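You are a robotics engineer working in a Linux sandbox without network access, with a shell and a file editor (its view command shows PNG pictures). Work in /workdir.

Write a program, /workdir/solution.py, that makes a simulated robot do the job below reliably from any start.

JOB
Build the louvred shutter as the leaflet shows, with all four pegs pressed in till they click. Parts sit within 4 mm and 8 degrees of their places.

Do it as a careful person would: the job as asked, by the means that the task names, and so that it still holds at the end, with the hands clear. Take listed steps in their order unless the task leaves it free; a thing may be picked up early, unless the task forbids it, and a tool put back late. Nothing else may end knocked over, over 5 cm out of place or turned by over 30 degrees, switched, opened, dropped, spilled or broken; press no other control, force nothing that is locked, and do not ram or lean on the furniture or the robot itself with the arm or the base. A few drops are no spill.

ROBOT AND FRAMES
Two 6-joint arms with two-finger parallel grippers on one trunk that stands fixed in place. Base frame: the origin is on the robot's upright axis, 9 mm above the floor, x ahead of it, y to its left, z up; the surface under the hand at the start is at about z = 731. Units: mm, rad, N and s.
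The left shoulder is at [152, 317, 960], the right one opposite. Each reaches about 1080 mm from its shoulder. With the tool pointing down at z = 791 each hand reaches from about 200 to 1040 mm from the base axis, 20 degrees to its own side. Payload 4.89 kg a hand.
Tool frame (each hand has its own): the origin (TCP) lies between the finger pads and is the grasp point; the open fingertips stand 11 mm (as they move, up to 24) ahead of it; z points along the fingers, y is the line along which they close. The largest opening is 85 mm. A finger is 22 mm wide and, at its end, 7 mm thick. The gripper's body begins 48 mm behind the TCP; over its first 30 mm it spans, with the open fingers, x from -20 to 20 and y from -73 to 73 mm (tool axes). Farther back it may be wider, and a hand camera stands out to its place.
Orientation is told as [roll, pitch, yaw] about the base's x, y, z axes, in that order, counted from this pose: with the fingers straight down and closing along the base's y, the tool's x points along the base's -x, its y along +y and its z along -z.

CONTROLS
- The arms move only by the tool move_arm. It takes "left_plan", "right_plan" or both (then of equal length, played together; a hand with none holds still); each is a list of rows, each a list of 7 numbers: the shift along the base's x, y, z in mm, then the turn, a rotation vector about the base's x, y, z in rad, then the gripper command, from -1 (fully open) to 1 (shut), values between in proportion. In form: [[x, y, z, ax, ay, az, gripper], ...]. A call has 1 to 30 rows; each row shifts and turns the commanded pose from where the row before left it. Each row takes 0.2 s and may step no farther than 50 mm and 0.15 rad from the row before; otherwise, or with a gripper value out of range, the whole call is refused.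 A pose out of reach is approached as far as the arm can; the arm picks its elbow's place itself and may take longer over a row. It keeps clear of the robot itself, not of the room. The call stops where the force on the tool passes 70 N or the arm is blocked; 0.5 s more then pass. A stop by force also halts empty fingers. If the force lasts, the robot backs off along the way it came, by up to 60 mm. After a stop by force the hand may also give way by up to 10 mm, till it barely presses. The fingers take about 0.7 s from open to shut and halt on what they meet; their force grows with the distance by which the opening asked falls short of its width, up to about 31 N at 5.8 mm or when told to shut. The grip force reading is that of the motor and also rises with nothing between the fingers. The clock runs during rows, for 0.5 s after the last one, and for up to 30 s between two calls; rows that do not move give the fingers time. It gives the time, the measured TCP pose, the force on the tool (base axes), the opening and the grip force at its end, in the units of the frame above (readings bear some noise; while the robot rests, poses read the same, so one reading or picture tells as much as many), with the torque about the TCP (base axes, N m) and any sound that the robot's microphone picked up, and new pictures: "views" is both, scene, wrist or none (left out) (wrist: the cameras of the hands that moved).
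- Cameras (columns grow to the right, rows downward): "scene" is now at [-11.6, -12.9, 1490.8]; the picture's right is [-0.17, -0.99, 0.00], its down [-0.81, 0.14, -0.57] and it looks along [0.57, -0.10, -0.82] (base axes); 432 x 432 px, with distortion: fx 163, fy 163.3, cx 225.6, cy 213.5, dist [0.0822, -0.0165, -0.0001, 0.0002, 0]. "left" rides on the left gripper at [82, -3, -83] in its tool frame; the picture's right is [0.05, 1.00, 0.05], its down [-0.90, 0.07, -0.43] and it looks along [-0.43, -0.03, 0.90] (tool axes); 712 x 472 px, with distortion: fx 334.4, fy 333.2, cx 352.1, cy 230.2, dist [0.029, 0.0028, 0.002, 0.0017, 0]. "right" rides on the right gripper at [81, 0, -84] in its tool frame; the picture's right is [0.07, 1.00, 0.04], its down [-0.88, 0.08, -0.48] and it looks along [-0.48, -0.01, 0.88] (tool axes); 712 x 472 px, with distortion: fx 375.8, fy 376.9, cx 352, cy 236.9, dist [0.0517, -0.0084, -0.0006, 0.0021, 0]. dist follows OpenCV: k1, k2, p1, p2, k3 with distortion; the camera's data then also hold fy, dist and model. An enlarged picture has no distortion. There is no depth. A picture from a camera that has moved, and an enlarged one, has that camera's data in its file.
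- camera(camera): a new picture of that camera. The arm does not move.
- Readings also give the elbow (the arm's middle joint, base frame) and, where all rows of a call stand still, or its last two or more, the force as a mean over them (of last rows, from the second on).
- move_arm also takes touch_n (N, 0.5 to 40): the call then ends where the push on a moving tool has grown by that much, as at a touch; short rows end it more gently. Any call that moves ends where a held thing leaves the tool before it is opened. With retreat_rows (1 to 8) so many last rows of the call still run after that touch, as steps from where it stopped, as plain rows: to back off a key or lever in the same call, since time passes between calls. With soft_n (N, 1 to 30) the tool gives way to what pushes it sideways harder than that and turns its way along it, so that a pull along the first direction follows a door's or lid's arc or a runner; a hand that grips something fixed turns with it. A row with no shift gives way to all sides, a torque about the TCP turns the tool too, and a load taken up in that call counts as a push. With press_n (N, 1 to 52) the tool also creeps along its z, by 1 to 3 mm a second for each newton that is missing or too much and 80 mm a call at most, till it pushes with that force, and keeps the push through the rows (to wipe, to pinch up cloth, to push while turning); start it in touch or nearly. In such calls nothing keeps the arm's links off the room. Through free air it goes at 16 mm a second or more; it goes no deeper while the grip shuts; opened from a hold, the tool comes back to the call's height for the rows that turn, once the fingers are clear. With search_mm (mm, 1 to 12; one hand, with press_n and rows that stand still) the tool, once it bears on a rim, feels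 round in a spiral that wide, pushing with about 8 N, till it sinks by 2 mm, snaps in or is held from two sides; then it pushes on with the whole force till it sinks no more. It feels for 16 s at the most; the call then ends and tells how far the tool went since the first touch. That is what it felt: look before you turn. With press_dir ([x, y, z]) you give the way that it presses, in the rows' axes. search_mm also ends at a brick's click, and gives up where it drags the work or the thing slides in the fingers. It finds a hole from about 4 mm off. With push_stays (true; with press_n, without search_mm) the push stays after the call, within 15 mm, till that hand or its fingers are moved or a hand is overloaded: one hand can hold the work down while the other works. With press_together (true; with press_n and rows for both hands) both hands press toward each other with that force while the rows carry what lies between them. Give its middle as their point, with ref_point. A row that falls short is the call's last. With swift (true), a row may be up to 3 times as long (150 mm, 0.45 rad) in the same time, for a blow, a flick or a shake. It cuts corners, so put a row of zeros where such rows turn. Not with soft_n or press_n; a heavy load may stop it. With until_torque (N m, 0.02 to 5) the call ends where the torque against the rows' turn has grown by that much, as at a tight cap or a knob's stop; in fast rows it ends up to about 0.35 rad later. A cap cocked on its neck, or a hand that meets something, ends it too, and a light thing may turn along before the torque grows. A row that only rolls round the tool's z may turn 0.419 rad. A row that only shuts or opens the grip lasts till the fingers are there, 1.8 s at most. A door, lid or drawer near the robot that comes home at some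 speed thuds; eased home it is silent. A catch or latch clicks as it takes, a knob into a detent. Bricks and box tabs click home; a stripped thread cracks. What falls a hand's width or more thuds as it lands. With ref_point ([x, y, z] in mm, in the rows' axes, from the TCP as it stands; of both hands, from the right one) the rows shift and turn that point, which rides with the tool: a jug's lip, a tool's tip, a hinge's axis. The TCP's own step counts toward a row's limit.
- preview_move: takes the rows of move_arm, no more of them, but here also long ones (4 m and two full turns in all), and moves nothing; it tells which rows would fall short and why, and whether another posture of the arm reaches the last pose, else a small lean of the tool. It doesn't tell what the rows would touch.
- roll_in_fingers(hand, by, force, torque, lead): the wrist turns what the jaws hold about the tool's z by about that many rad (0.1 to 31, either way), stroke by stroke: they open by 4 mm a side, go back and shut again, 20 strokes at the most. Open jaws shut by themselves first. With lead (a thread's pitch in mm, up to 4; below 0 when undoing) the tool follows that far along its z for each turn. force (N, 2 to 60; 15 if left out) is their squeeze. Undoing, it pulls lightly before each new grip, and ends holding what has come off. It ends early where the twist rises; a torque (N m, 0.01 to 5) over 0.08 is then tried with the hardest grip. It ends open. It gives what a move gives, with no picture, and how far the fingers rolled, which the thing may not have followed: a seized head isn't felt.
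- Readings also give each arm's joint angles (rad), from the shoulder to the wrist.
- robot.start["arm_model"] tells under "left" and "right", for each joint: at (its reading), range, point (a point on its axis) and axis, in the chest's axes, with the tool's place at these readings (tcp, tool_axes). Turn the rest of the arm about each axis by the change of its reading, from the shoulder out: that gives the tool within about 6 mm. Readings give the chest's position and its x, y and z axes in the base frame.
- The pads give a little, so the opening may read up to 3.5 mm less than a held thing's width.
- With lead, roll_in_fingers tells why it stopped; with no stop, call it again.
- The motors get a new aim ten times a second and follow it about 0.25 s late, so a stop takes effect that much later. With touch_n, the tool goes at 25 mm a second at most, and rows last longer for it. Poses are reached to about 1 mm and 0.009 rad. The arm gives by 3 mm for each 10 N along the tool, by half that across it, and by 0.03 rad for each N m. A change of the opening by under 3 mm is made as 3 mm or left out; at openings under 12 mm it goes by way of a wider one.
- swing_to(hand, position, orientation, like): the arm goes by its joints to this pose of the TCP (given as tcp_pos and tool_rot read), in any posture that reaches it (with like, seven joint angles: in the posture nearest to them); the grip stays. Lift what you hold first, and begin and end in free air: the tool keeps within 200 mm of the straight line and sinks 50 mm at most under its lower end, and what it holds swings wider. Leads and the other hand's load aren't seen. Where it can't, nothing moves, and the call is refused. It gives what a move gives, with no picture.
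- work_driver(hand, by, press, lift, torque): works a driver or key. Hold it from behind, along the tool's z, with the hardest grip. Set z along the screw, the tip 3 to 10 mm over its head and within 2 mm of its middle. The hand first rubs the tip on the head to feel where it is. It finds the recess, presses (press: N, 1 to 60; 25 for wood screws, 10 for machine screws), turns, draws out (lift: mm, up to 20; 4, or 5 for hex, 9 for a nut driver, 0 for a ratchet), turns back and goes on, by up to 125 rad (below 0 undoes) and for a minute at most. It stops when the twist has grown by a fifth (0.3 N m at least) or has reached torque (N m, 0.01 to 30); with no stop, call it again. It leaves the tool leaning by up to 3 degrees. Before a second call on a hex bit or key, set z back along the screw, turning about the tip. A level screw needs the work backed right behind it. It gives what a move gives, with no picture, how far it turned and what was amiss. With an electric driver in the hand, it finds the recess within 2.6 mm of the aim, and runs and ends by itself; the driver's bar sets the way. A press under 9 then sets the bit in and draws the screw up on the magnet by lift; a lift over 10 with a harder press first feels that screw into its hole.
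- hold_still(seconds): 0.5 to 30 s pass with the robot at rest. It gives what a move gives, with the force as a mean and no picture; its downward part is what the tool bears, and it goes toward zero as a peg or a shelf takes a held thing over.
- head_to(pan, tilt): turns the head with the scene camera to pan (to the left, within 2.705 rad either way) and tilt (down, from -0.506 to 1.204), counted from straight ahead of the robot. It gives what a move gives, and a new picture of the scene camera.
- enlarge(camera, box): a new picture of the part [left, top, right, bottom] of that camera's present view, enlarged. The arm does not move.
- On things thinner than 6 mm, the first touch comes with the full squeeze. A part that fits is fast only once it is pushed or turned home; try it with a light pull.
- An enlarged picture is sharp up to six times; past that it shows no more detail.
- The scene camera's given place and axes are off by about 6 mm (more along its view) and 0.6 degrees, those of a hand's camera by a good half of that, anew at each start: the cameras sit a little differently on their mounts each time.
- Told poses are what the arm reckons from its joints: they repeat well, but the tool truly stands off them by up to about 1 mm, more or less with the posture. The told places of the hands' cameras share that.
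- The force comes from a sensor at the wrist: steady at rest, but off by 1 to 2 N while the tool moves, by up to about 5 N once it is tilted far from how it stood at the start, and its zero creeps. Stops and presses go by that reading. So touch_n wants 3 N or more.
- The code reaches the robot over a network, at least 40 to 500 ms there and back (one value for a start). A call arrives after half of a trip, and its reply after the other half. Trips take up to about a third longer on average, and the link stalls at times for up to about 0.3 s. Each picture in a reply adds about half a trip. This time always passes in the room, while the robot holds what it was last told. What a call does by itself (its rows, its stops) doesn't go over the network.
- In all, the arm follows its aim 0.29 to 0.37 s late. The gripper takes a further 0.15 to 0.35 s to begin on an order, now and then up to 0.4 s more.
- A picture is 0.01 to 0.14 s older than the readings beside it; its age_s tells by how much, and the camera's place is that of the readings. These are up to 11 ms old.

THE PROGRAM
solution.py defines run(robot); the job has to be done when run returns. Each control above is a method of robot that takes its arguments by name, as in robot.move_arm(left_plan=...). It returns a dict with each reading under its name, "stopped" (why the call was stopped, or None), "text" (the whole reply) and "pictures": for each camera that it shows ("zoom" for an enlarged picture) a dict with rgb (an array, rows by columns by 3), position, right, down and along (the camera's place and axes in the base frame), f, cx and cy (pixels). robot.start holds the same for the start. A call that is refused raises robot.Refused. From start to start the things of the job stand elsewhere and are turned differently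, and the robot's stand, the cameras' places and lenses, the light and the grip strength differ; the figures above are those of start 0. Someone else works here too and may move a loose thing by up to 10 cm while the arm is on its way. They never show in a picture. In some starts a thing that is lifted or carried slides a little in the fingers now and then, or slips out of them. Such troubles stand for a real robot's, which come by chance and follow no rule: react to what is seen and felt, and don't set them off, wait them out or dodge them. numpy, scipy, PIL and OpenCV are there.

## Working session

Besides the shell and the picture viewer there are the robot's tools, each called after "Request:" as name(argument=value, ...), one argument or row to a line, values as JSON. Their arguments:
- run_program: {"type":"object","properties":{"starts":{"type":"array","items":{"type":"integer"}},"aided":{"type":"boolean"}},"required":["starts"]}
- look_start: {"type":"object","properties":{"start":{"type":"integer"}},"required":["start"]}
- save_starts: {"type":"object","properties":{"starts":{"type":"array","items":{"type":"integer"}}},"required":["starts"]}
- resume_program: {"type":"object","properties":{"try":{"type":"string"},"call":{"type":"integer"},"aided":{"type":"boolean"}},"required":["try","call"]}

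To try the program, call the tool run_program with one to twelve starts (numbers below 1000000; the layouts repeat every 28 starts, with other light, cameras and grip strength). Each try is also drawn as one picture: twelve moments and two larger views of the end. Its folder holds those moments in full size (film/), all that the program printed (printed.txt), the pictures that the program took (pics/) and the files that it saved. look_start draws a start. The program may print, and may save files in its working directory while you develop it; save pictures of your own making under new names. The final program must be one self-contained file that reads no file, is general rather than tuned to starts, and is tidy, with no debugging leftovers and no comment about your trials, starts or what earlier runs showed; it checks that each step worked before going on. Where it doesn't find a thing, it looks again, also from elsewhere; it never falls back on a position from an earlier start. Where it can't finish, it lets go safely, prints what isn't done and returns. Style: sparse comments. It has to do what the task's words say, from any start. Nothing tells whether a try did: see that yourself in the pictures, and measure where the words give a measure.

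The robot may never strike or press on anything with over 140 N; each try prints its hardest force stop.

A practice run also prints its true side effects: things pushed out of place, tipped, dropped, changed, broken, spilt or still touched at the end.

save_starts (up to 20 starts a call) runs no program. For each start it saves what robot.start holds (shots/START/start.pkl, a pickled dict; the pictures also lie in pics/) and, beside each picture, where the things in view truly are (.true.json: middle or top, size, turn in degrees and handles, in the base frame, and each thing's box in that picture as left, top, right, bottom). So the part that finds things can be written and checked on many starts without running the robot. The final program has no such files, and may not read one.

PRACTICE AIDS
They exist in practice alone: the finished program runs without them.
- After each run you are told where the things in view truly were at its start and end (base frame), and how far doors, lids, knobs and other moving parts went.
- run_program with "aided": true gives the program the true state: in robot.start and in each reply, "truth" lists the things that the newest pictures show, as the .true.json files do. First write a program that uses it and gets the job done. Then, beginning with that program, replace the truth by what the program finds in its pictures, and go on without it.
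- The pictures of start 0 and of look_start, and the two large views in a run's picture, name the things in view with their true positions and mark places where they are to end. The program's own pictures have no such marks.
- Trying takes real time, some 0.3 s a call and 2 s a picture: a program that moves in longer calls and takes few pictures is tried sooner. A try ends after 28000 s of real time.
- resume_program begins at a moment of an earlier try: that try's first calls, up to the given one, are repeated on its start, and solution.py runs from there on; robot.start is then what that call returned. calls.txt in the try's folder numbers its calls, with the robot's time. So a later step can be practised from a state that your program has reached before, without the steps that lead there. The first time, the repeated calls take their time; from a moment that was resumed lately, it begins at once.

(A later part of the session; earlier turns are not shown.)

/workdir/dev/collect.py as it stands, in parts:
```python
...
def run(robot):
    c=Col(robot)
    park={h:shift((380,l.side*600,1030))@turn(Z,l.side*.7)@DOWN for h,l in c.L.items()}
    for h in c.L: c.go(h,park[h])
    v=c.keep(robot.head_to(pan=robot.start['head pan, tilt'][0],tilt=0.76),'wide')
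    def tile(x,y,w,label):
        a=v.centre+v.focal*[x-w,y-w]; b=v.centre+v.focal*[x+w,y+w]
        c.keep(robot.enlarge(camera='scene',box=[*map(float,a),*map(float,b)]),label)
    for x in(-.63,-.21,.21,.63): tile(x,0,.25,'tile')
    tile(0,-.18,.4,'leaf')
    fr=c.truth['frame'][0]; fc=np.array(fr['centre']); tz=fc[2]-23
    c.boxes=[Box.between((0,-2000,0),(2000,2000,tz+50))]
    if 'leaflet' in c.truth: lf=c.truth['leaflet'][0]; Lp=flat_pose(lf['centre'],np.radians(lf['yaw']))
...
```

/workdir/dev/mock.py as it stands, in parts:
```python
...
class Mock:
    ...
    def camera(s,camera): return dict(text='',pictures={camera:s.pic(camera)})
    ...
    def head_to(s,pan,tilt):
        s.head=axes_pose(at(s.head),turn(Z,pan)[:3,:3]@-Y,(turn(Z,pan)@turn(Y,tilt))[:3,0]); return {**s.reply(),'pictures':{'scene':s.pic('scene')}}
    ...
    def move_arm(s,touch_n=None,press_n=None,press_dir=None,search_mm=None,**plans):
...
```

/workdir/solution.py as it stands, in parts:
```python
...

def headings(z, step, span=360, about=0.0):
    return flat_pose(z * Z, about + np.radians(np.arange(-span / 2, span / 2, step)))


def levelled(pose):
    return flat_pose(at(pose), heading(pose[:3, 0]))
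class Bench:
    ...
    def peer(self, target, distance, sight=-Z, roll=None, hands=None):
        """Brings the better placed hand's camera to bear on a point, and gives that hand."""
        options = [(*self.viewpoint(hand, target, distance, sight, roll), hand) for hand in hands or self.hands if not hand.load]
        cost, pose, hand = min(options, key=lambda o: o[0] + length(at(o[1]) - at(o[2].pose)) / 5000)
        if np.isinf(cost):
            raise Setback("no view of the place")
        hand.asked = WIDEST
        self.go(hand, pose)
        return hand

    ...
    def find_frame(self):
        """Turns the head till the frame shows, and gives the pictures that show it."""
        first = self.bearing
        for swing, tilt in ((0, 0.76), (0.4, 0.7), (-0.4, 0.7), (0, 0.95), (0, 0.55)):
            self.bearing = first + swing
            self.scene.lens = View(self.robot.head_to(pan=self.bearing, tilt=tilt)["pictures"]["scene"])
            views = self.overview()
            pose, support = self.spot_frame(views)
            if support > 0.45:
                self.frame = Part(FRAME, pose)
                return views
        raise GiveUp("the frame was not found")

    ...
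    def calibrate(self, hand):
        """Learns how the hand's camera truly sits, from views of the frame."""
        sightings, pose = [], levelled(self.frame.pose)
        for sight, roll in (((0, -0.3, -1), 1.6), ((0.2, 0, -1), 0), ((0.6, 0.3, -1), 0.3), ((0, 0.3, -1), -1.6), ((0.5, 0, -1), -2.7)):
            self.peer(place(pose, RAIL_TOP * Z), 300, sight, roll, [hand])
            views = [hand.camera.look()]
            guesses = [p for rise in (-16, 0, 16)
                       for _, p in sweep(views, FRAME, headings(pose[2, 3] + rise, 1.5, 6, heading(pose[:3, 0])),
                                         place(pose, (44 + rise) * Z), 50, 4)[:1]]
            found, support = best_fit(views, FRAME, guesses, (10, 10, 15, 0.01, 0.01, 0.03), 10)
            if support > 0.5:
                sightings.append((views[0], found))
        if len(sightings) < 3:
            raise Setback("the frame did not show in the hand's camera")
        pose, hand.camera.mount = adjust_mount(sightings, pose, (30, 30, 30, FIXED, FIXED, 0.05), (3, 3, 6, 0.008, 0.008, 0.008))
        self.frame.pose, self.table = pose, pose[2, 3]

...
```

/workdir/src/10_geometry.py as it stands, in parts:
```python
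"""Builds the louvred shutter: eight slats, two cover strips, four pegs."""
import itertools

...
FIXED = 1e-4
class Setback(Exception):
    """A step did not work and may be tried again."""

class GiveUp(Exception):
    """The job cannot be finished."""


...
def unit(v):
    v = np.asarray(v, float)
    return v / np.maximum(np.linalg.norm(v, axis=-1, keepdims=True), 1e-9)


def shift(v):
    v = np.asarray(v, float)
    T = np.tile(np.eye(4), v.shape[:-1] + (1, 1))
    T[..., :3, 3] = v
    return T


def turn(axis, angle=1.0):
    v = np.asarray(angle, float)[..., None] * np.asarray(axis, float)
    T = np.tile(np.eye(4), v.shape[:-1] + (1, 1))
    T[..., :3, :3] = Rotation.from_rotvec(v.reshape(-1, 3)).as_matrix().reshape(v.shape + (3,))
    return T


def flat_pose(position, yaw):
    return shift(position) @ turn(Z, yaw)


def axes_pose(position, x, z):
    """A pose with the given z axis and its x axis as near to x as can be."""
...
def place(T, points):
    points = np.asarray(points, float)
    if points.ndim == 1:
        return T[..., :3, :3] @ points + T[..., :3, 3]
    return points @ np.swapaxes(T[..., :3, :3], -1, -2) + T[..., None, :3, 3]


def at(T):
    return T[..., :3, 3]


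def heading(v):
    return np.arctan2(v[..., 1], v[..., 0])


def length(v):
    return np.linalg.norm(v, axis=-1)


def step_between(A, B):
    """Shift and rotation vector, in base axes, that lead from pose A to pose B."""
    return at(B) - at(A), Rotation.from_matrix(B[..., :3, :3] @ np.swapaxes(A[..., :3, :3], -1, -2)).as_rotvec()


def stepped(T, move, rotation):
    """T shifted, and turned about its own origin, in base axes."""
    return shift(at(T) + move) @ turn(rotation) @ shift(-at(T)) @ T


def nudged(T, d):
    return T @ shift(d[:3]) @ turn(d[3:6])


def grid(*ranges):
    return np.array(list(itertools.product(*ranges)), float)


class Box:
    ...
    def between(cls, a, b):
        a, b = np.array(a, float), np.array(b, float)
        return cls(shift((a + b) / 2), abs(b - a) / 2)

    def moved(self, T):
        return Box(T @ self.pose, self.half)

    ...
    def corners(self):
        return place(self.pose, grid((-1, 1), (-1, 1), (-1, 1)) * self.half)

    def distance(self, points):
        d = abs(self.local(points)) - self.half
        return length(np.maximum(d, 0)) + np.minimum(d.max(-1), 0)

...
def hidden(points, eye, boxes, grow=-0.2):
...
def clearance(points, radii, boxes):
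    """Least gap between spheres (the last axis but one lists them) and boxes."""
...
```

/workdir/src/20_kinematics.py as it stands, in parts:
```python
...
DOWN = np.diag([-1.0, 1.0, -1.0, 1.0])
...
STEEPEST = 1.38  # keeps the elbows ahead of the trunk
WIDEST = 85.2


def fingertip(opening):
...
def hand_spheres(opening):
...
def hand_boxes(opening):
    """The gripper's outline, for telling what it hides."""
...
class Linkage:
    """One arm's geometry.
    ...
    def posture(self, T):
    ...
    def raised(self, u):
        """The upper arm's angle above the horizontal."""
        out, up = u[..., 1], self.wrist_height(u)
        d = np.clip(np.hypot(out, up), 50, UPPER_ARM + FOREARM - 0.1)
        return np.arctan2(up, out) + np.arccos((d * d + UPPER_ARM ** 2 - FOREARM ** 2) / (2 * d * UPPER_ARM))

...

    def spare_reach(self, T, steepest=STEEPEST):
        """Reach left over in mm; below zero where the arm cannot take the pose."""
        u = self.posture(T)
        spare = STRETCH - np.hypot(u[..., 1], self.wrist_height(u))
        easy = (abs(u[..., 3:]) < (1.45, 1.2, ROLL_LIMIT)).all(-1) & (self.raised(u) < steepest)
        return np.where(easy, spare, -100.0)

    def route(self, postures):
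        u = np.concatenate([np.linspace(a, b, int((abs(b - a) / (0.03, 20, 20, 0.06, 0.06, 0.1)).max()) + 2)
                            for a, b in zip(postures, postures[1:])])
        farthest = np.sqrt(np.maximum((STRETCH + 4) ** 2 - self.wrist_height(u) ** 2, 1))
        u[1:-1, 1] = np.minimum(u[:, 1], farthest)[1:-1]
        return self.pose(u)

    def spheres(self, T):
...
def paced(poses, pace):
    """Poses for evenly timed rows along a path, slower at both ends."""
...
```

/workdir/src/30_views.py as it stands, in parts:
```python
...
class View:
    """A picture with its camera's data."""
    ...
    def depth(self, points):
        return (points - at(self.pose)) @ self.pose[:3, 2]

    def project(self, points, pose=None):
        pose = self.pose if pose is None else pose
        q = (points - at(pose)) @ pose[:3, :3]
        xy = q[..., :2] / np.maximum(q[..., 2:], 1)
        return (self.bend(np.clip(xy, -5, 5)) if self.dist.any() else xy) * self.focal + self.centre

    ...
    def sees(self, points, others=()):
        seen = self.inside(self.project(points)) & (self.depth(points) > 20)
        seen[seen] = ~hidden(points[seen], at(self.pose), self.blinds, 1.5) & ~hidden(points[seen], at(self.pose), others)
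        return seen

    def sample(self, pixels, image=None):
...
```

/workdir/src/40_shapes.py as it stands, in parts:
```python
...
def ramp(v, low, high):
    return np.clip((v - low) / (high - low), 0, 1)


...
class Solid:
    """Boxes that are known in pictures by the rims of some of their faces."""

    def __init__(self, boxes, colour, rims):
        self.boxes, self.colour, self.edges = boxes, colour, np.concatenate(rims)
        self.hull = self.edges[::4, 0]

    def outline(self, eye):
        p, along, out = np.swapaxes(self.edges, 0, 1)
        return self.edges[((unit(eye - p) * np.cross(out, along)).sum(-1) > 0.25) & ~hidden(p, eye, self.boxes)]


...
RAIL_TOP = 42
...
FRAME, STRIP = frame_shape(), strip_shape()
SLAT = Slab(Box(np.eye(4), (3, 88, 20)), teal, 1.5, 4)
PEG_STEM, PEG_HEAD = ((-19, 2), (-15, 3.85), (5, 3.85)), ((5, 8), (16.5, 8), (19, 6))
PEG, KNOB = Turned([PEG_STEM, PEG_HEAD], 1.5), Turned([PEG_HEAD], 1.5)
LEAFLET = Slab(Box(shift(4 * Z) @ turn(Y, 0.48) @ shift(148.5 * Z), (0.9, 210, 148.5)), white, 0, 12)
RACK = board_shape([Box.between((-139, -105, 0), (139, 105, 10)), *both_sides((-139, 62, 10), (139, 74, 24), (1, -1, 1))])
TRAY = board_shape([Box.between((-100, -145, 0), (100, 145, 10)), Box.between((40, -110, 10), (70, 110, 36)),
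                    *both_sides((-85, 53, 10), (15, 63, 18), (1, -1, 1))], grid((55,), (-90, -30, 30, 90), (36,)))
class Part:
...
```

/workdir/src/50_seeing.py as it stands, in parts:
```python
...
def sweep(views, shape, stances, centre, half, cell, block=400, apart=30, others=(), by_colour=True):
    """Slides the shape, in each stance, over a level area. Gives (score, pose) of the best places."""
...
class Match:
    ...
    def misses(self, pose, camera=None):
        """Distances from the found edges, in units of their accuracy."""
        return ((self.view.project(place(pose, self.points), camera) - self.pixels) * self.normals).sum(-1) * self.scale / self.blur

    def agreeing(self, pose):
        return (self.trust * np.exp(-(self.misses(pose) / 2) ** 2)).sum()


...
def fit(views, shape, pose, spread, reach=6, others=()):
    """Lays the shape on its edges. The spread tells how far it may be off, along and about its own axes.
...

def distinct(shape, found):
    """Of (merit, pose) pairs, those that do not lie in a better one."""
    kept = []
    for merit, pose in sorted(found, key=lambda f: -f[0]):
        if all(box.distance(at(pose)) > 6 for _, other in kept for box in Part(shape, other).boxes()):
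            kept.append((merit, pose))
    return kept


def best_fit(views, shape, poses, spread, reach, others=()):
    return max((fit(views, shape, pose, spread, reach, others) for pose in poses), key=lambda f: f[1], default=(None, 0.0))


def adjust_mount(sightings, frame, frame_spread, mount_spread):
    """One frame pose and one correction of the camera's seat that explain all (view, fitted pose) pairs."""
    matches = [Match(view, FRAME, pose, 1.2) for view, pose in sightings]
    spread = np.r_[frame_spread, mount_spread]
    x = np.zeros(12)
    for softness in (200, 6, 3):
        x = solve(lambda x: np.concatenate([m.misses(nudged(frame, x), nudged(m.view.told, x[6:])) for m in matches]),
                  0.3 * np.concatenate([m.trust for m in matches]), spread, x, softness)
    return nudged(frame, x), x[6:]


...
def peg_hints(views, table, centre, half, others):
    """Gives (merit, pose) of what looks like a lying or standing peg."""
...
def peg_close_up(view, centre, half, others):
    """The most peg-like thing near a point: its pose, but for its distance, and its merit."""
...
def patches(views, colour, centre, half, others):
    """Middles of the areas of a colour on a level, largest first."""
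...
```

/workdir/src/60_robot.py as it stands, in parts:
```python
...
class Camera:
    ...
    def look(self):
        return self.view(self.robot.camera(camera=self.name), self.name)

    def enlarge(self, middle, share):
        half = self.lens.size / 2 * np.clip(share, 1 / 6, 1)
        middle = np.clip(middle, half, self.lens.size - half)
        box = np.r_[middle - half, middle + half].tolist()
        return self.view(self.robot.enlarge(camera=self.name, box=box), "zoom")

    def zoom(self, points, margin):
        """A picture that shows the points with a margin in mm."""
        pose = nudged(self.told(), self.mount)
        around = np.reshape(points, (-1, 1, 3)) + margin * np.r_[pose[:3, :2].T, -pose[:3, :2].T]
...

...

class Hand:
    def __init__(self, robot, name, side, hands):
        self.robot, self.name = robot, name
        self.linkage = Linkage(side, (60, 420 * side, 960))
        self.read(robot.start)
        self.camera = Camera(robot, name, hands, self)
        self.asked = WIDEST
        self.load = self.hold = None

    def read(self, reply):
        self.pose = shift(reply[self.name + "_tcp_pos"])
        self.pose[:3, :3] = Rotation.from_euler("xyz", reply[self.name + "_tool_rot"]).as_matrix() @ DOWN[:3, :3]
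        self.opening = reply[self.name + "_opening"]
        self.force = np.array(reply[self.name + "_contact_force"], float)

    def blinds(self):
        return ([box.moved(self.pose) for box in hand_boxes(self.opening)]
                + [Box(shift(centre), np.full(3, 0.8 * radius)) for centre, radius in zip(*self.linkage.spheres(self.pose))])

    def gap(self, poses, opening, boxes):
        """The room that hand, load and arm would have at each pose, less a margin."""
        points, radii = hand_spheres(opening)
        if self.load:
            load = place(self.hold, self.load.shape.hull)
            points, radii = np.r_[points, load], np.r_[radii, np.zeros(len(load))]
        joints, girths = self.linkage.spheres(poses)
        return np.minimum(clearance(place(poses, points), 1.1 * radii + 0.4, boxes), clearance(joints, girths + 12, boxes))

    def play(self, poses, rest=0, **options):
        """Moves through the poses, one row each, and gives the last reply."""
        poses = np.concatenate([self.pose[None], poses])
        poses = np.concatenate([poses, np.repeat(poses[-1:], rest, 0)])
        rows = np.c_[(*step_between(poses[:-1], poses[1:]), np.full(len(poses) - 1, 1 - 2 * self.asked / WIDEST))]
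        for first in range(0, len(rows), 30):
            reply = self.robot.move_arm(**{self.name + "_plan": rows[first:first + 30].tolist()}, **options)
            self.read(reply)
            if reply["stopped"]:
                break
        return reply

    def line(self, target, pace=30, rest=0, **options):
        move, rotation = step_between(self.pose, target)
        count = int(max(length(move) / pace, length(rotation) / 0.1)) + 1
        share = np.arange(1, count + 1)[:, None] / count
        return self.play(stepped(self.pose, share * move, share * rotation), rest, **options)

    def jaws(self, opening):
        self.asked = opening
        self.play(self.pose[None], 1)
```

```bash
cd /workdir && cp -r src /tmp/src_v1 && python - <<'E'
import re
def sub(f,a,b,n=1):
    s=open(f).read(); assert a in s,(f,a); open(f,'w').write(s.replace(a,b,n))
sub('src/40_shapes.py','teal, 1.5, 4)','teal, 1.9, 4)')
sub('src/10_geometry.py','''def grid(*ranges):''','''def headings(z, step, span=360, about=0.0):
    return flat_pose(z * Z, about + np.radians(np.arange(-span / 2, span / 2, step)))


def grid(*ranges):''')
sub('src/20_kinematics.py','''WIDEST = 85.2
''','''WIDEST = 85.2
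CAMERA_BODY = Box.between((40, -36, -135), (104, 36, -72))
''')
sub('src/50_seeing.py','''def distinct(shape, found):''','''def sliding(shape, normal, play):
    """The spread of a shape that can slide and turn on a plane, given by its normal in the shape's axes."""
    across = abs(normal) > 0.7
    levers = length(np.cross(np.eye(3)[:, None], shape.hull)).max(1)
    spread = np.r_[np.where(across, 0.6, play), np.where(across, play, 0.6) / levers]
    return spread * (1, 1, 1, 1, 1, FIXED if shape is PEG else 1)


def distinct(shape, found):''')
s=open('src/50_seeing.py').read().rstrip('\n')+'''


def surplus(view, colour, known):
    """1 where a picture shows the colour and no known box accounts for it, -1 where it shows another."""
    covered = np.zeros(view.image.shape[:2], np.uint8)
    for box in known:
        if view.depth(box.corners()).min() > 20:
            cv2.fillConvexPoly(covered, cv2.convexHull(view.project(box.corners()).round().astype(np.int32)), 1)
    covered = cv2.dilate(covered, np.ones((5, 5), np.uint8))
    return np.where(colour(view.image) > 0.5, 1 - 0.9 * covered, -ramp(view.image.max(-1), 10, 40)).astype(np.float32)


def fill_silhouettes(views, shape, centre, known, others, rng):
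    """Poses, in any attitude above a point of the table, in which the shape covers most surplus colour."""
    cell, size = 3, np.array((140, 140, 40))
    origin = centre - cell * np.r_[size[:2] / 2, 2]
    voxels = origin + cell * np.moveaxis(np.indices(size, np.float32), 0, -1)
    values = np.stack([view.sample(view.project(voxels), surplus(view, shape.colour, known)) * view.sees(voxels, others)
                       for view in views], -1)
    values[voxels[..., 2] < centre[2]] = -2
    for box in others:
        low, high = np.clip((np.percentile(box.corners(), (0, 100), axis=0) - origin) / cell + 1, 0, size).astype(int)
        near = tuple(map(slice, low, high))
        values[near][box.distance(voxels[near]) < 0] = -0.7
    half = shape.boxes[0].half
    body = grid(*((np.arange(n) + 0.5) * 2 / n - 1 for n in np.ceil(half ** 0.6 / 1.1 - 1).astype(int))) * half
    laid = turn(Z, np.pi / 2 * half.argmax())
    eyes = np.array([at(view.pose) for view in views])

    def poses(u):
        return flat_pose(u[:, :3], u[:, 3]) @ turn(Y, u[:, 4]) @ turn(X, u[:, 5]) @ laid

    def cover(T):
        index = np.clip(((place(T, body) - origin) / cell).round().astype(int), 0, size - 1)
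        areas = abs(unit(eyes - at(T)[:, None]) @ T[:, :3, :3]) @ (half.min() / half)
        return (values[tuple(np.moveaxis(index, -1, 0))].mean(1) * areas).mean(1)

    odds = np.maximum(values.mean(-1), 1e-3).ravel().astype(float) ** 3
    found = []
    for _ in range(5):
        u = np.c_[voxels.reshape(-1, 3)[rng.choice(len(odds), 3000, p=odds / odds.sum())], rng.normal(0, (9, 0.15, 9), (3000, 3))]
        for heat in np.geomspace(1, 0.05, 22):
            u = u[np.argsort(-cover(poses(u)))[:60]]
            u = np.r_[u, np.repeat(u, 10, 0) + heat * rng.normal(0, (12, 12, 10, 0.12, 0.1, 0.6), (600, 6)) * rng.random((600, 1))]
        found.append(poses(u[:1]))
    return [T[0] for T in found if cover(T)[0] > 0.1]


'''
open('src/50_seeing.py','w').write(s)

s=open('src/60_robot.py').read()
a=s.index('class Hand:')
s=s[:a]+'''class Hand:
    def __init__(self, robot, name, side, hands):
        self.robot, self.name = robot, name
        self.linkage = Linkage(side, (60, 420 * side, 960))
        self.read(robot.start)
        self.camera = Camera(robot, name, hands, self)
        self.asked = WIDEST
        self.load = self.hold = self.width = self.lost_at = None

    def read(self, reply):
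        self.pose = shift(reply[self.name + "_tcp_pos"])
        self.pose[:3, :3] = Rotation.from_euler("xyz", reply[self.name + "_tool_rot"]).as_matrix() @ DOWN[:3, :3]
        self.opening = reply[self.name + "_opening"]
        self.force = np.array(reply[self.name + "_contact_force"], float)

    def blinds(self):
        return ([box.moved(self.pose) for box in hand_boxes(self.opening)]
                + [Box(shift(centre), np.full(3, 0.8 * radius)) for centre, radius in zip(*self.linkage.spheres(self.pose))])

    def carried(self):
        return Part(self.load, self.pose @ self.hold).boxes() if self.load else []

    def bulk(self):
        return self.blinds() + self.carried() + [CAMERA_BODY.moved(self.pose)]

    def gap(self, poses, opening, boxes, laden=False):
        """The room that hand and arm would have at each pose, less a margin."""
        points, radii = hand_spheres(opening)
        if laden and self.load:
            load = place(self.hold, self.load.hull)
            points, radii = np.r_[points, load], np.r_[radii, np.zeros(len(load))]
        joints, girths = self.linkage.spheres(poses)
        return np.minimum(clearance(place(poses, points), 1.1 * radii + 0.4, boxes), clearance(joints, girths + 12, boxes))

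    def play(self, poses, rest=0, **options):
        """Moves through the poses, one row each, and gives the last reply."""
        poses = np.concatenate([self.pose[None], poses])
        poses = np.concatenate([poses, np.repeat(poses[-1:], rest, 0)])
        rows = np.c_[(*step_between(poses[:-1], poses[1:]), np.full(len(poses) - 1, 1 - 2 * self.asked / WIDEST))].round(6)
        for first in range(0, len(rows), 30):
            reply = self.robot.move_arm(**{self.name + "_plan": rows[first:first + 30].tolist()}, **options)
            self.read(reply)
            if self.load and (self.opening < self.width - 4.5 or "left the tool" in (reply["stopped"] or "")):
                self.load, self.lost_at = None, at(self.pose)
                raise Setback("a part slipped from the fingers")
            if reply["stopped"]:
                break
        return reply

    def line(self, target, pace=30, rest=0, **options):
        move, rotation = step_between(self.pose, target)
        move, rotation = move.round(), rotation * (length(rotation) > 0.006)  # the arm takes no finer steps
        count = int(max(length(move), 250 * length(rotation)) / pace) + 1
        share = np.arange(1, count + 1)[:, None] / count
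        return self.play(stepped(self.pose, share * move, share * rotation), rest, **options)

    def feel(self, target, force=4):
        """Moves gently till something is touched, and gives the distance that was left."""
        self.line(target, 4, touch_n=force)
        return length(at(target) - at(self.pose))

    def jaws(self, opening):
        self.asked = min(opening, WIDEST)
        self.play(self.pose[None], 1)

    def release(self, extra):
        self.load = None
        self.jaws(self.width + extra)


'''
open('src/60_robot.py','w').write(s)
E
cat > src/70_bench.py <<'E'
# ------------------------------------------------------------ getting about

USUAL_TABLE = 740


class Bench:
    """The robot, what it knows of the table, and how it gets about there."""

    def __init__(self, robot):
        self.robot = robot
        self.hands = []
        self.hands += [Hand(robot, "left", 1, self.hands), Hand(robot, "right", -1, self.hands)]
        self.scene = Camera(robot, "scene", self.hands)
        self.bearing = robot.start["head pan, tilt"][0]
        self.table = USUAL_TABLE
        self.frame = None
        self.fixtures, self.loose = {}, []
        self.built = []  # posed in the frame's axes
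        self.setbacks = 0
        self.rng = np.random.default_rng(0)

    def parts(self, *but):
        standing = [part for part in (self.frame, *self.fixtures.values(), *self.loose) if part and part not in but]
        return standing + [Part(part.shape, self.frame.pose @ part.pose) for part in self.built if part not in but]

    def boxes(self, *but):
        return [box for part in self.parts(*but) for box in part.boxes()]

    def obstacles(self, *but):
        return self.boxes(*but) + [Box.between((300, -2000, 0), (2000, 2000, self.table))]

    def other(self, hand):
        return self.hands[hand is self.hands[0]]

    def laden(self):
        return [hand for hand in self.hands if hand.load]

    def varied(self, costs):
        """Costs with some chance mixed in after setbacks, so that a bad choice isn't repeated."""
        return costs * (1 + 0.25 * max(self.setbacks - 1, 0) * self.rng.random(np.shape(costs)))

    def travel(self, hand, target, rest=1):
        linkage = hand.linkage
        boxes = self.obstacles() + self.other(hand).bulk()
        ends = linkage.posture(np.array([hand.pose, target]))
        routes = []
        for height, farthest in ((0, 2000), (130, 2000), (200, 2000), (200, 620), (300, 620), (240, 500), (380, 500)):
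            lifted = np.maximum(ends, np.r_[-9, 0, self.table + height, -9, -9, -9])
            drawn_in = np.minimum(lifted, np.r_[9, farthest, 2000, 9, 9, 9])
            poses = linkage.route([ends[0], lifted[0], *drawn_in, lifted[1], ends[1]])
            from_ends = np.minimum(length(at(poses) - at(hand.pose)), length(at(poses) - at(target)))
            gaps = hand.gap(poses, max(hand.opening, hand.asked), boxes, True)
            excess = (gaps - np.minimum(0.2 * from_ends, 25)).min()
            if linkage.spare_reach(poses[1:], max(STEEPEST, *linkage.raised(ends)) + 0.05, 0.1).min() > -8:
                routes.append((excess, poses))
                if excess > min(gaps[0] - 2, gaps[-1] - 2, 5):
                    break
        excess, poses = max(routes, key=lambda r: r[0], default=(-np.inf, None))
        if excess < -12:
            raise Setback("no free way for the arm")
        reply = hand.play(paced(poses, 30 if hand.load else 45), rest)
        if reply["stopped"] or length(at(hand.pose) - at(target)) > 6:
            raise Setback(reply["stopped"] or "the arm fell short")

    def park(self, hand):
        side = hand.linkage.side
        home = hand.linkage.pose(np.array((0.5 * self.bearing + side * 0.75, 500, self.table + 210, 0, 0, 0)))
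        if length(at(home) - at(hand.pose)) > 40:
            self.travel(hand, home, 0)

    def go(self, hand, target, opening=WIDEST):
        self.park(self.other(hand))
        hand.asked = 0 if hand.load else opening
        self.travel(hand, target)

    def attitudes(self, hand, point, angles):
        """Tool orientations near a point, for rows of pitch, lean and roll."""
        pan = hand.linkage.posture(shift(point) @ DOWN)[0]
        return turn(Z, pan) @ turn(Y, angles[:, 0]) @ turn(X, angles[:, 1]) @ turn(Z, angles[:, 2]) @ DOWN

    def viewpoint(self, hand, target, distance, sight, roll):
        """The cost and pose of a look at a point along about the given line of sight."""
        linkage, bracket = hand.linkage, hand.camera.bracket
        angles = grid(np.arange(-0.9, 0.7, 0.15), np.arange(-0.6, 0.7, 0.15), np.arange(-2.8, 2.9, 0.4))
        poses, ray = self.attitudes(hand, target, angles), bracket[:3, :3] @ unit((0, -0.15, 1))
        poses[:, :3, 3] = target - place(poses, at(bracket) + distance * ray)
        costs = length(poses[:, :3, :3] @ ray - unit(sight)) + 0.05 * length(angles[:, :2])
        costs += 0.05 * abs(angles[:, 2] - linkage.posture(hand.pose)[5]) if roll is None else 0.4 * abs(angles[:, 2] - roll)
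        costs = self.varied(costs + 0.2) + 0.5 * hidden(at(poses @ bracket), target, self.boxes())
        costs[linkage.spare_reach(poses) < 3] = np.inf
        best = np.argsort(costs)[:300]
        gaps = hand.gap(poses[best], hand.opening if hand.load else WIDEST, self.obstacles(), True)
        costs = np.where(gaps > 20, costs[best], np.inf)
        return costs.min(), poses[best[costs.argmin()]]

    def peer(self, target, distance, sight=-Z, roll=None, hands=None):
        """Brings the better placed hand's camera to bear on a point, and gives that camera."""
        options = [(*self.viewpoint(hand, target, distance, sight, roll), hand) for hand in hands or self.laden() or self.hands]
        cost, pose, hand = min(options, key=lambda o: o[0] + length(at(o[1]) - at(o[2].pose)) / 3000)
        if np.isinf(cost):
            raise Setback("no view of the place")
        self.go(hand, pose)
        return hand.camera

    def overview(self):
        """Enlarged scene pictures of the table's width."""
        for hand in self.hands:
            if not hand.load:
                self.park(hand)
        lens = self.scene.lens
        return [self.scene.enlarge(lens.centre + lens.focal * (x, 0), 0.5 * lens.focal[0] / lens.size[0])
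                for x in (-0.63, -0.21, 0.21, 0.63)]


E
cat > src/75_scout.py <<'E'
# ----------------------------------------------------------- finding things

class Scout(Bench):
    def above(self, point, height):
        return np.r_[point[:2], self.table + height]

    def middle(self, height):
        return self.above((830, 830 * np.sin(self.bearing)), height)

    def of_kind(self, shape):
        return [part for part in self.loose if part.shape is shape]

    def missing(self, shape):
        return {SLAT: 8, STRIP: 2, PEG: 4}[shape] - sum(part.shape is shape for part in self.parts())

    def note(self, shape, found, least):
        """Keeps the best of some (pose, support) pairs as loose parts."""
        best = distinct(shape, [(support, pose) for pose, support in found if support > least])
        self.loose += [Part(shape, pose) for _, pose in best[:max(self.missing(shape), 0)]]

    def spot_frame(self, views):
        hits = sweep(views, FRAME, headings(self.table, 4, 180), self.middle(45), (260, 600), 7, 1200, 60)
        guesses = [pose @ turn(Z, a) for _, pose in hits[:2] for a in (0, np.pi)]
        return best_fit(views, FRAME, guesses, (15, 15, 10, 0.01, 0.01, 0.05), 12)

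    def find_frame(self):
        """Turns the head till the frame shows, and gives the pictures that show it."""
        for swing, tilt in ((0, 0.76), (0.4, 0.7), (-0.4, 0.7), (0, 0.95), (0, 0.55)):
            self.bearing = self.robot.start["head pan, tilt"][0] + swing
            self.scene.lens = View(self.robot.head_to(pan=self.bearing, tilt=tilt)["pictures"]["scene"])
            views = self.overview()
            pose, support = self.spot_frame(views)
            if support > 0.45:
                self.frame = Part(FRAME, pose)
                return views
        raise Setback("the frame was not found")

    def find_leaflet(self):
        behind = at(self.frame.pose) + (230, 0, 130)
        views = [self.scene.zoom(behind, 450)]
        hits = sweep(views, LEAFLET, headings(self.frame.pose[2, 3], 4, 100), behind, 250, 10, 100, 60)
        pose, support = best_fit(views, LEAFLET, [p for _, p in hits[:3]], (20, 20, 2, FIXED, 0.01, 0.06), 20, self.frame.boxes())
        if support > 0.2:
            self.fixtures[LEAFLET] = Part(LEAFLET, pose)

    def calibrate(self, hand):
        """Learns how the hand's camera truly sits, from views of the frame."""
        sightings, pose = [], flat_pose(at(self.frame.pose), heading(self.frame.pose[:3, 0]))
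        for sight, roll in (((0, -0.3, -1), 1.6), ((0.2, 0, -1), 0), ((0.6, 0.3, -1), 0.3), ((0, 0.3, -1), -1.6), ((0.5, 0, -1), -2.7)):
            views = [self.peer(place(pose, RAIL_TOP * Z), 300, sight, roll, [hand]).look()]
            guesses = [p for rise in (-16, 0, 16)
                       for _, p in sweep(views, FRAME, headings(pose[2, 3] + rise, 1.5, 6, heading(pose[:3, 0])),
                                         place(pose, (44 + rise) * Z), 50, 4)[:1]]
            found, support = best_fit(views, FRAME, guesses, (10, 10, 15, 0.01, 0.01, 0.03), 10)
            if support > 0.5:
                sightings.append((views[0], found))
        if len(sightings) < 3:
            raise Setback("the frame did not show in the hand's camera")
        pose, mount, support = adjust_mount(sightings, pose, (30, 30, 30, FIXED, FIXED, 0.05), (3, 3, 6, 0.008, 0.008, 0.008))
        if support < 0.2:
            raise Setback("the views of the frame disagree")
        self.frame.pose, self.table, hand.camera.mount = pose, pose[2, 3], mount

    def survey(self):
        self.find_frame()
        self.find_leaflet()
        for hand in self.hands:
            self.calibrate(hand)
        views = self.overview()
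        seen, support = self.spot_frame(views)
        if support < 0.4 or length(at(seen) - at(self.frame.pose)) > 60:
            raise Setback("the cameras disagree about the frame")
        self.scene.mount = adjust_mount([(v, seen) for v in views], self.frame.pose, np.full(6, FIXED), (6, 6, 12, 0.012, 0.012, 0.012))[1]
        for view in views:
            view.pose = nudged(view.told, self.scene.mount)
        self.find_leaflet()
        self.spot_strips(views)

    def follow_frame(self, views, guesses=()):
        """Measures the frame anew, and gives its pose as these views have it."""
        others = self.boxes(self.frame, *self.built) + [box for hand in self.hands for box in hand.carried()]
        shape = dressed(self.built)
        guesses = [*self.frame.pose @ shift(np.outer((0, -30, 30, -60, 60, -90, 90), X)), *guesses]
        pose, support = best_fit(views, shape, guesses, (3, 3, 1, 0.002, 0.002, 0.02), 6, others)
        if support < 0.45:
            raise Setback("the frame is not where it was")
        self.frame.pose = flat_pose(self.above(at(pose), 0), heading(pose[:3, 0]))
        return pose

    def view_frame(self, spot=(0, 0)):
        """Looks down on a spot of the frame, which may have been moved. Gives the views and the frame's pose in them."""
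        views = [self.peer(place(self.frame.pose, (*spot, 75)), 250).look()]
        stances = headings(self.table, 3, 150, heading(self.frame.pose[:3, 0]))
        hits = sweep(views, dressed(self.built), stances, self.above(at(self.frame.pose), 45), 130, 5)
        return views, self.follow_frame(views, [pose for _, pose in hits[:2]])

    def find_board(self, views, shape, near):
        others = self.boxes(self.fixtures.get(shape))
        hits = sweep(views, shape, headings(self.table, 3), self.above(near, 20), 130, 3, 260, 8, others)
        pose, support = best_fit(views, shape, [p for _, p in hits[:6]], (5, 5, 0.5, FIXED, FIXED, 0.03), 5, others)
        if support > 0.5:
            self.fixtures[shape] = Part(shape, pose)

    def spot_strips(self, views):
        others = self.boxes(self.fixtures.get(TRAY))
        hits = distinct(STRIP, sweep(views, STRIP, headings(self.table + 24, 3, 180), self.middle(30), (300, 800), 4, 600, 25, others))
        self.note(STRIP, [fit(views, STRIP, pose, (6, 4, 3, 0.1, 0.01, 0.03), 6, others) for _, pose in hits[:6]], 0.5)
        near = [self.fixtures[TRAY]] if TRAY in self.fixtures else self.of_kind(STRIP)
        if near:
            self.find_board(views, TRAY, np.mean([at(part.pose) for part in near], 0))

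    def spot_slats(self, near):
        centre = self.above(near, 35)
        views, others = [self.peer(centre + 25 * Z, 305).look()], self.boxes(self.fixtures.get(RACK))
        hits = distinct(SLAT, sweep(views, SLAT, headings(self.table + 30, 3, 180), centre, 200, 3, 80, 15, others))
        self.note(SLAT, [fit(views, SLAT, pose, (4, 6, 0.3, 0.003, 0.03, 0.04), 5, others) for _, pose in hits[:12]], 0.48)
        self.find_board(views, RACK, centre)

    def hunt(self, shape, near):
        """Looks all round a place for slats or strips that lie there in any way."""
        sights = np.array(((0.6, 0, -1), (0, 0.5, -1), (0, 0, -1), (0, -0.5, -1), (-0.65, 0, -1))) @ self.frame.pose[:3, :3].T
        views = [self.peer(self.above(near, 60), 290, sight).look() for sight in sights]
        for _ in range(self.missing(shape)):
            known = [box for part in self.parts() if part.shape.colour is shape.colour for box in part.boxes()]
            guesses = fill_silhouettes(views, shape, self.above(near, 0), known, self.boxes(), self.rng)
            pose, support = best_fit(views, shape, guesses, (5, 5, 5, 0.1, 0.1, 0.1), 7, self.boxes())
            if support < 0.35:
                break
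            self.loose.append(Part(shape, pose))

    def hunt_through(self, shape, places):
        tried = []
        for near in places:
            if self.missing(shape) > 0 and all(length((near - other)[:2]) > 90 for other in tried):
                tried.append(near)
                with contextlib.suppress(OutOfSight):
                    self.hunt(shape, near)

    def losses(self):
        return [hand.lost_at for hand in self.hands if hand.lost_at is not None]

    def find_slats(self):
        views = self.overview()
        if RACK in self.fixtures:
            self.spot_slats(at(self.fixtures[RACK].pose))
        for near in patches(views, teal, self.middle(35), (330, 800), self.boxes())[:2]:
            if not self.of_kind(SLAT):
                self.spot_slats(near)
        blots = patches(views, teal, self.middle(20), (330, 800), self.boxes())
        self.hunt_through(SLAT, [*self.losses(), *blots[:3], at(self.frame.pose)])

    def find_strips(self):
        views = self.overview()
        self.spot_strips(views)
        spotted = self.of_kind(STRIP)
        self.loose = [part for part in self.loose if part not in spotted]
        for strip in spotted:
            close = [self.peer(self.above(at(strip.pose), 55), 270, side * strip.pose[:3, 1] - Z).look() for side in (-0.35, 0.35)]
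            ray = unit(at(strip.pose) - at(views[0].pose))
            guesses = [shift(k * ray) @ strip.pose @ turn(X, roll) for k in (0, -12, 12, 24) for roll in (0, -0.4, 0.4)]
            self.note(STRIP, [best_fit(close, STRIP, guesses, (5, 5, 5, 0.2, 0.03, 0.03), 8, self.boxes())], 0.62)
        blots = patches(views, white, self.middle(20), (250, 700), self.boxes())
        self.hunt_through(STRIP, [*self.losses(), *(at(strip.pose) for strip in spotted), at(self.frame.pose), *blots[:3]])

    def confirm_peg(self, point):
        others = self.boxes()
        views = [self.peer(point, 230).zoom(point, 55)]
        pose, merit = peg_close_up(views[0], point, 25, others)
        if merit < 0.48:
            return
        ray = unit(at(pose) - at(views[0].pose))
        aside = unit(np.cross(pose[:3, 2], Z)) if pose[2, 2] < 0.7 else X
        views.append(self.peer(place(pose, 10 * Z), 230, ray + np.copysign(0.6, aside[0]) * aside).zoom(at(pose), 55))
        guesses = [shift(k * ray) @ pose for k in range(-24, 25, 6)]
        pose, support = best_fit(views, PEG, guesses, (6, 6, 6, 0.25, 0.25, FIXED), 4, others)
        if support > 0.5 and pose[2, 3] > self.table + 3:
            self.loose.append(Part(PEG, shift(at(pose)) if pose[2, 2] > 0.985 else axes_pose(at(pose), Z, pose[:3, 2])))

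    def peg_views(self):
        """Yields pictures in which to look for pegs, with the area of each, the likeliest first."""
        for near in self.losses() + [at(part.pose) for part in self.parts() if part.shape is TRAY]:
            yield [self.peer(self.above(near, 60), 290).look()], near, 250
        yield self.overview(), self.middle(0), (330, 800)
        spots = place(flat_pose(self.above(at(self.frame.pose), 60), self.bearing), grid((-190, 0, 190), range(-690, 700, 230), (0,)))
        for near in sorted(spots, key=lambda spot: length(spot - at(self.fixtures.get(TRAY, self.frame).pose))):
            with contextlib.suppress(OutOfSight):
                yield [self.peer(near, 220).look()], near, 130

    def find_pegs(self):
        hints, tried = [], []

        def follow(least, most):
            for merit, point, eye in sorted(hints, key=lambda h: -h[0]):
                known = [box for part in self.parts() if part.shape is PEG for box in part.boxes()]
                beyond = point + 50 * unit(point - eye)
                fresh = all(length((point - other)[:2]) > 12 for other in tried) and not hidden(beyond[None], eye, known, 2)[0]
                if fresh and merit > least and most and self.missing(PEG) > 0:
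                    most -= 1
                    tried.append(point)
                    with contextlib.suppress(OutOfSight):
                        self.confirm_peg(point)

        for views, centre, half in self.peg_views():
            found = peg_hints(views, self.table, centre, half, self.boxes())
            hints += [(merit, place(pose, 10 * max(pose[2, 2], 0) * Z), at(views[0].pose)) for merit, pose in found]
            follow(0.2, 6)
            if self.missing(PEG) <= 0:
                return
        follow(0.05, 15)

    def find(self, shape):
        self.loose = [part for part in self.loose if part.shape is not shape]
        {SLAT: self.find_slats, STRIP: self.find_strips, PEG: self.find_pegs}[shape]()


E
python - <<'E'
def sub(f,a,b,n=1):
    s=open(f).read(); assert a in s,(f,a); open(f,'w').write(s.replace(a,b,n))
sub('src/10_geometry.py','import itertools','import contextlib\nimport itertools')
sub('src/10_geometry.py','''class GiveUp''','''class OutOfSight(Setback):
    """No hand's camera can be brought to bear on a place."""


class GiveUp''')
sub('src/70_bench.py','raise Setback("no view','raise OutOfSight("no view')
sub('src/20_kinematics.py','steepest=STEEPEST):','steepest=STEEPEST, slack=0.0):')
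sub('src/20_kinematics.py','(abs(u[..., 3:]) < (1.45','(abs(u[..., 3:]) - slack < (1.45')
sub('src/50_seeing.py','''    return nudged(frame, x), x[6:]
''','''    frame = nudged(frame, x)
    return frame, x[6:], min(m.agreeing(frame, nudged(m.view.told, x[6:])) / max(m.sought, 1) for m in matches)
''')
sub('src/50_seeing.py','''    def agreeing(self, pose):
        return (self.trust * np.exp(-(self.misses(pose) / 2) ** 2)).sum()''','''    def agreeing(self, pose, camera=None):
        return (self.trust * np.exp(-(self.misses(pose, camera) / 2) ** 2)).sum()''')
sub('src/50_seeing.py','''"""One frame pose and one correction of the camera's seat that explain all (view, fitted pose) pairs."""''','''"""The frame pose and the camera's correction that explain all (view, fitted pose) pairs, and the least support."""''')
s=open('src/40_shapes.py').read().rstrip('\n')+'''


def dressed(built):
    """The frame's shape with the parts that are in it."""
    strips = [np.concatenate([place(part.pose, STRIP.edges[:, :1]), STRIP.edges[:, 1:] @ part.pose[:3, :3].T], 1)
              for part in built if part.shape is STRIP]
    return Solid(FRAME.boxes + [box for part in built for box in part.boxes()], white, [FRAME.edges, *strips])


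'''
open('src/40_shapes.py','w').write(s)
E
```

```text
(no output)
```

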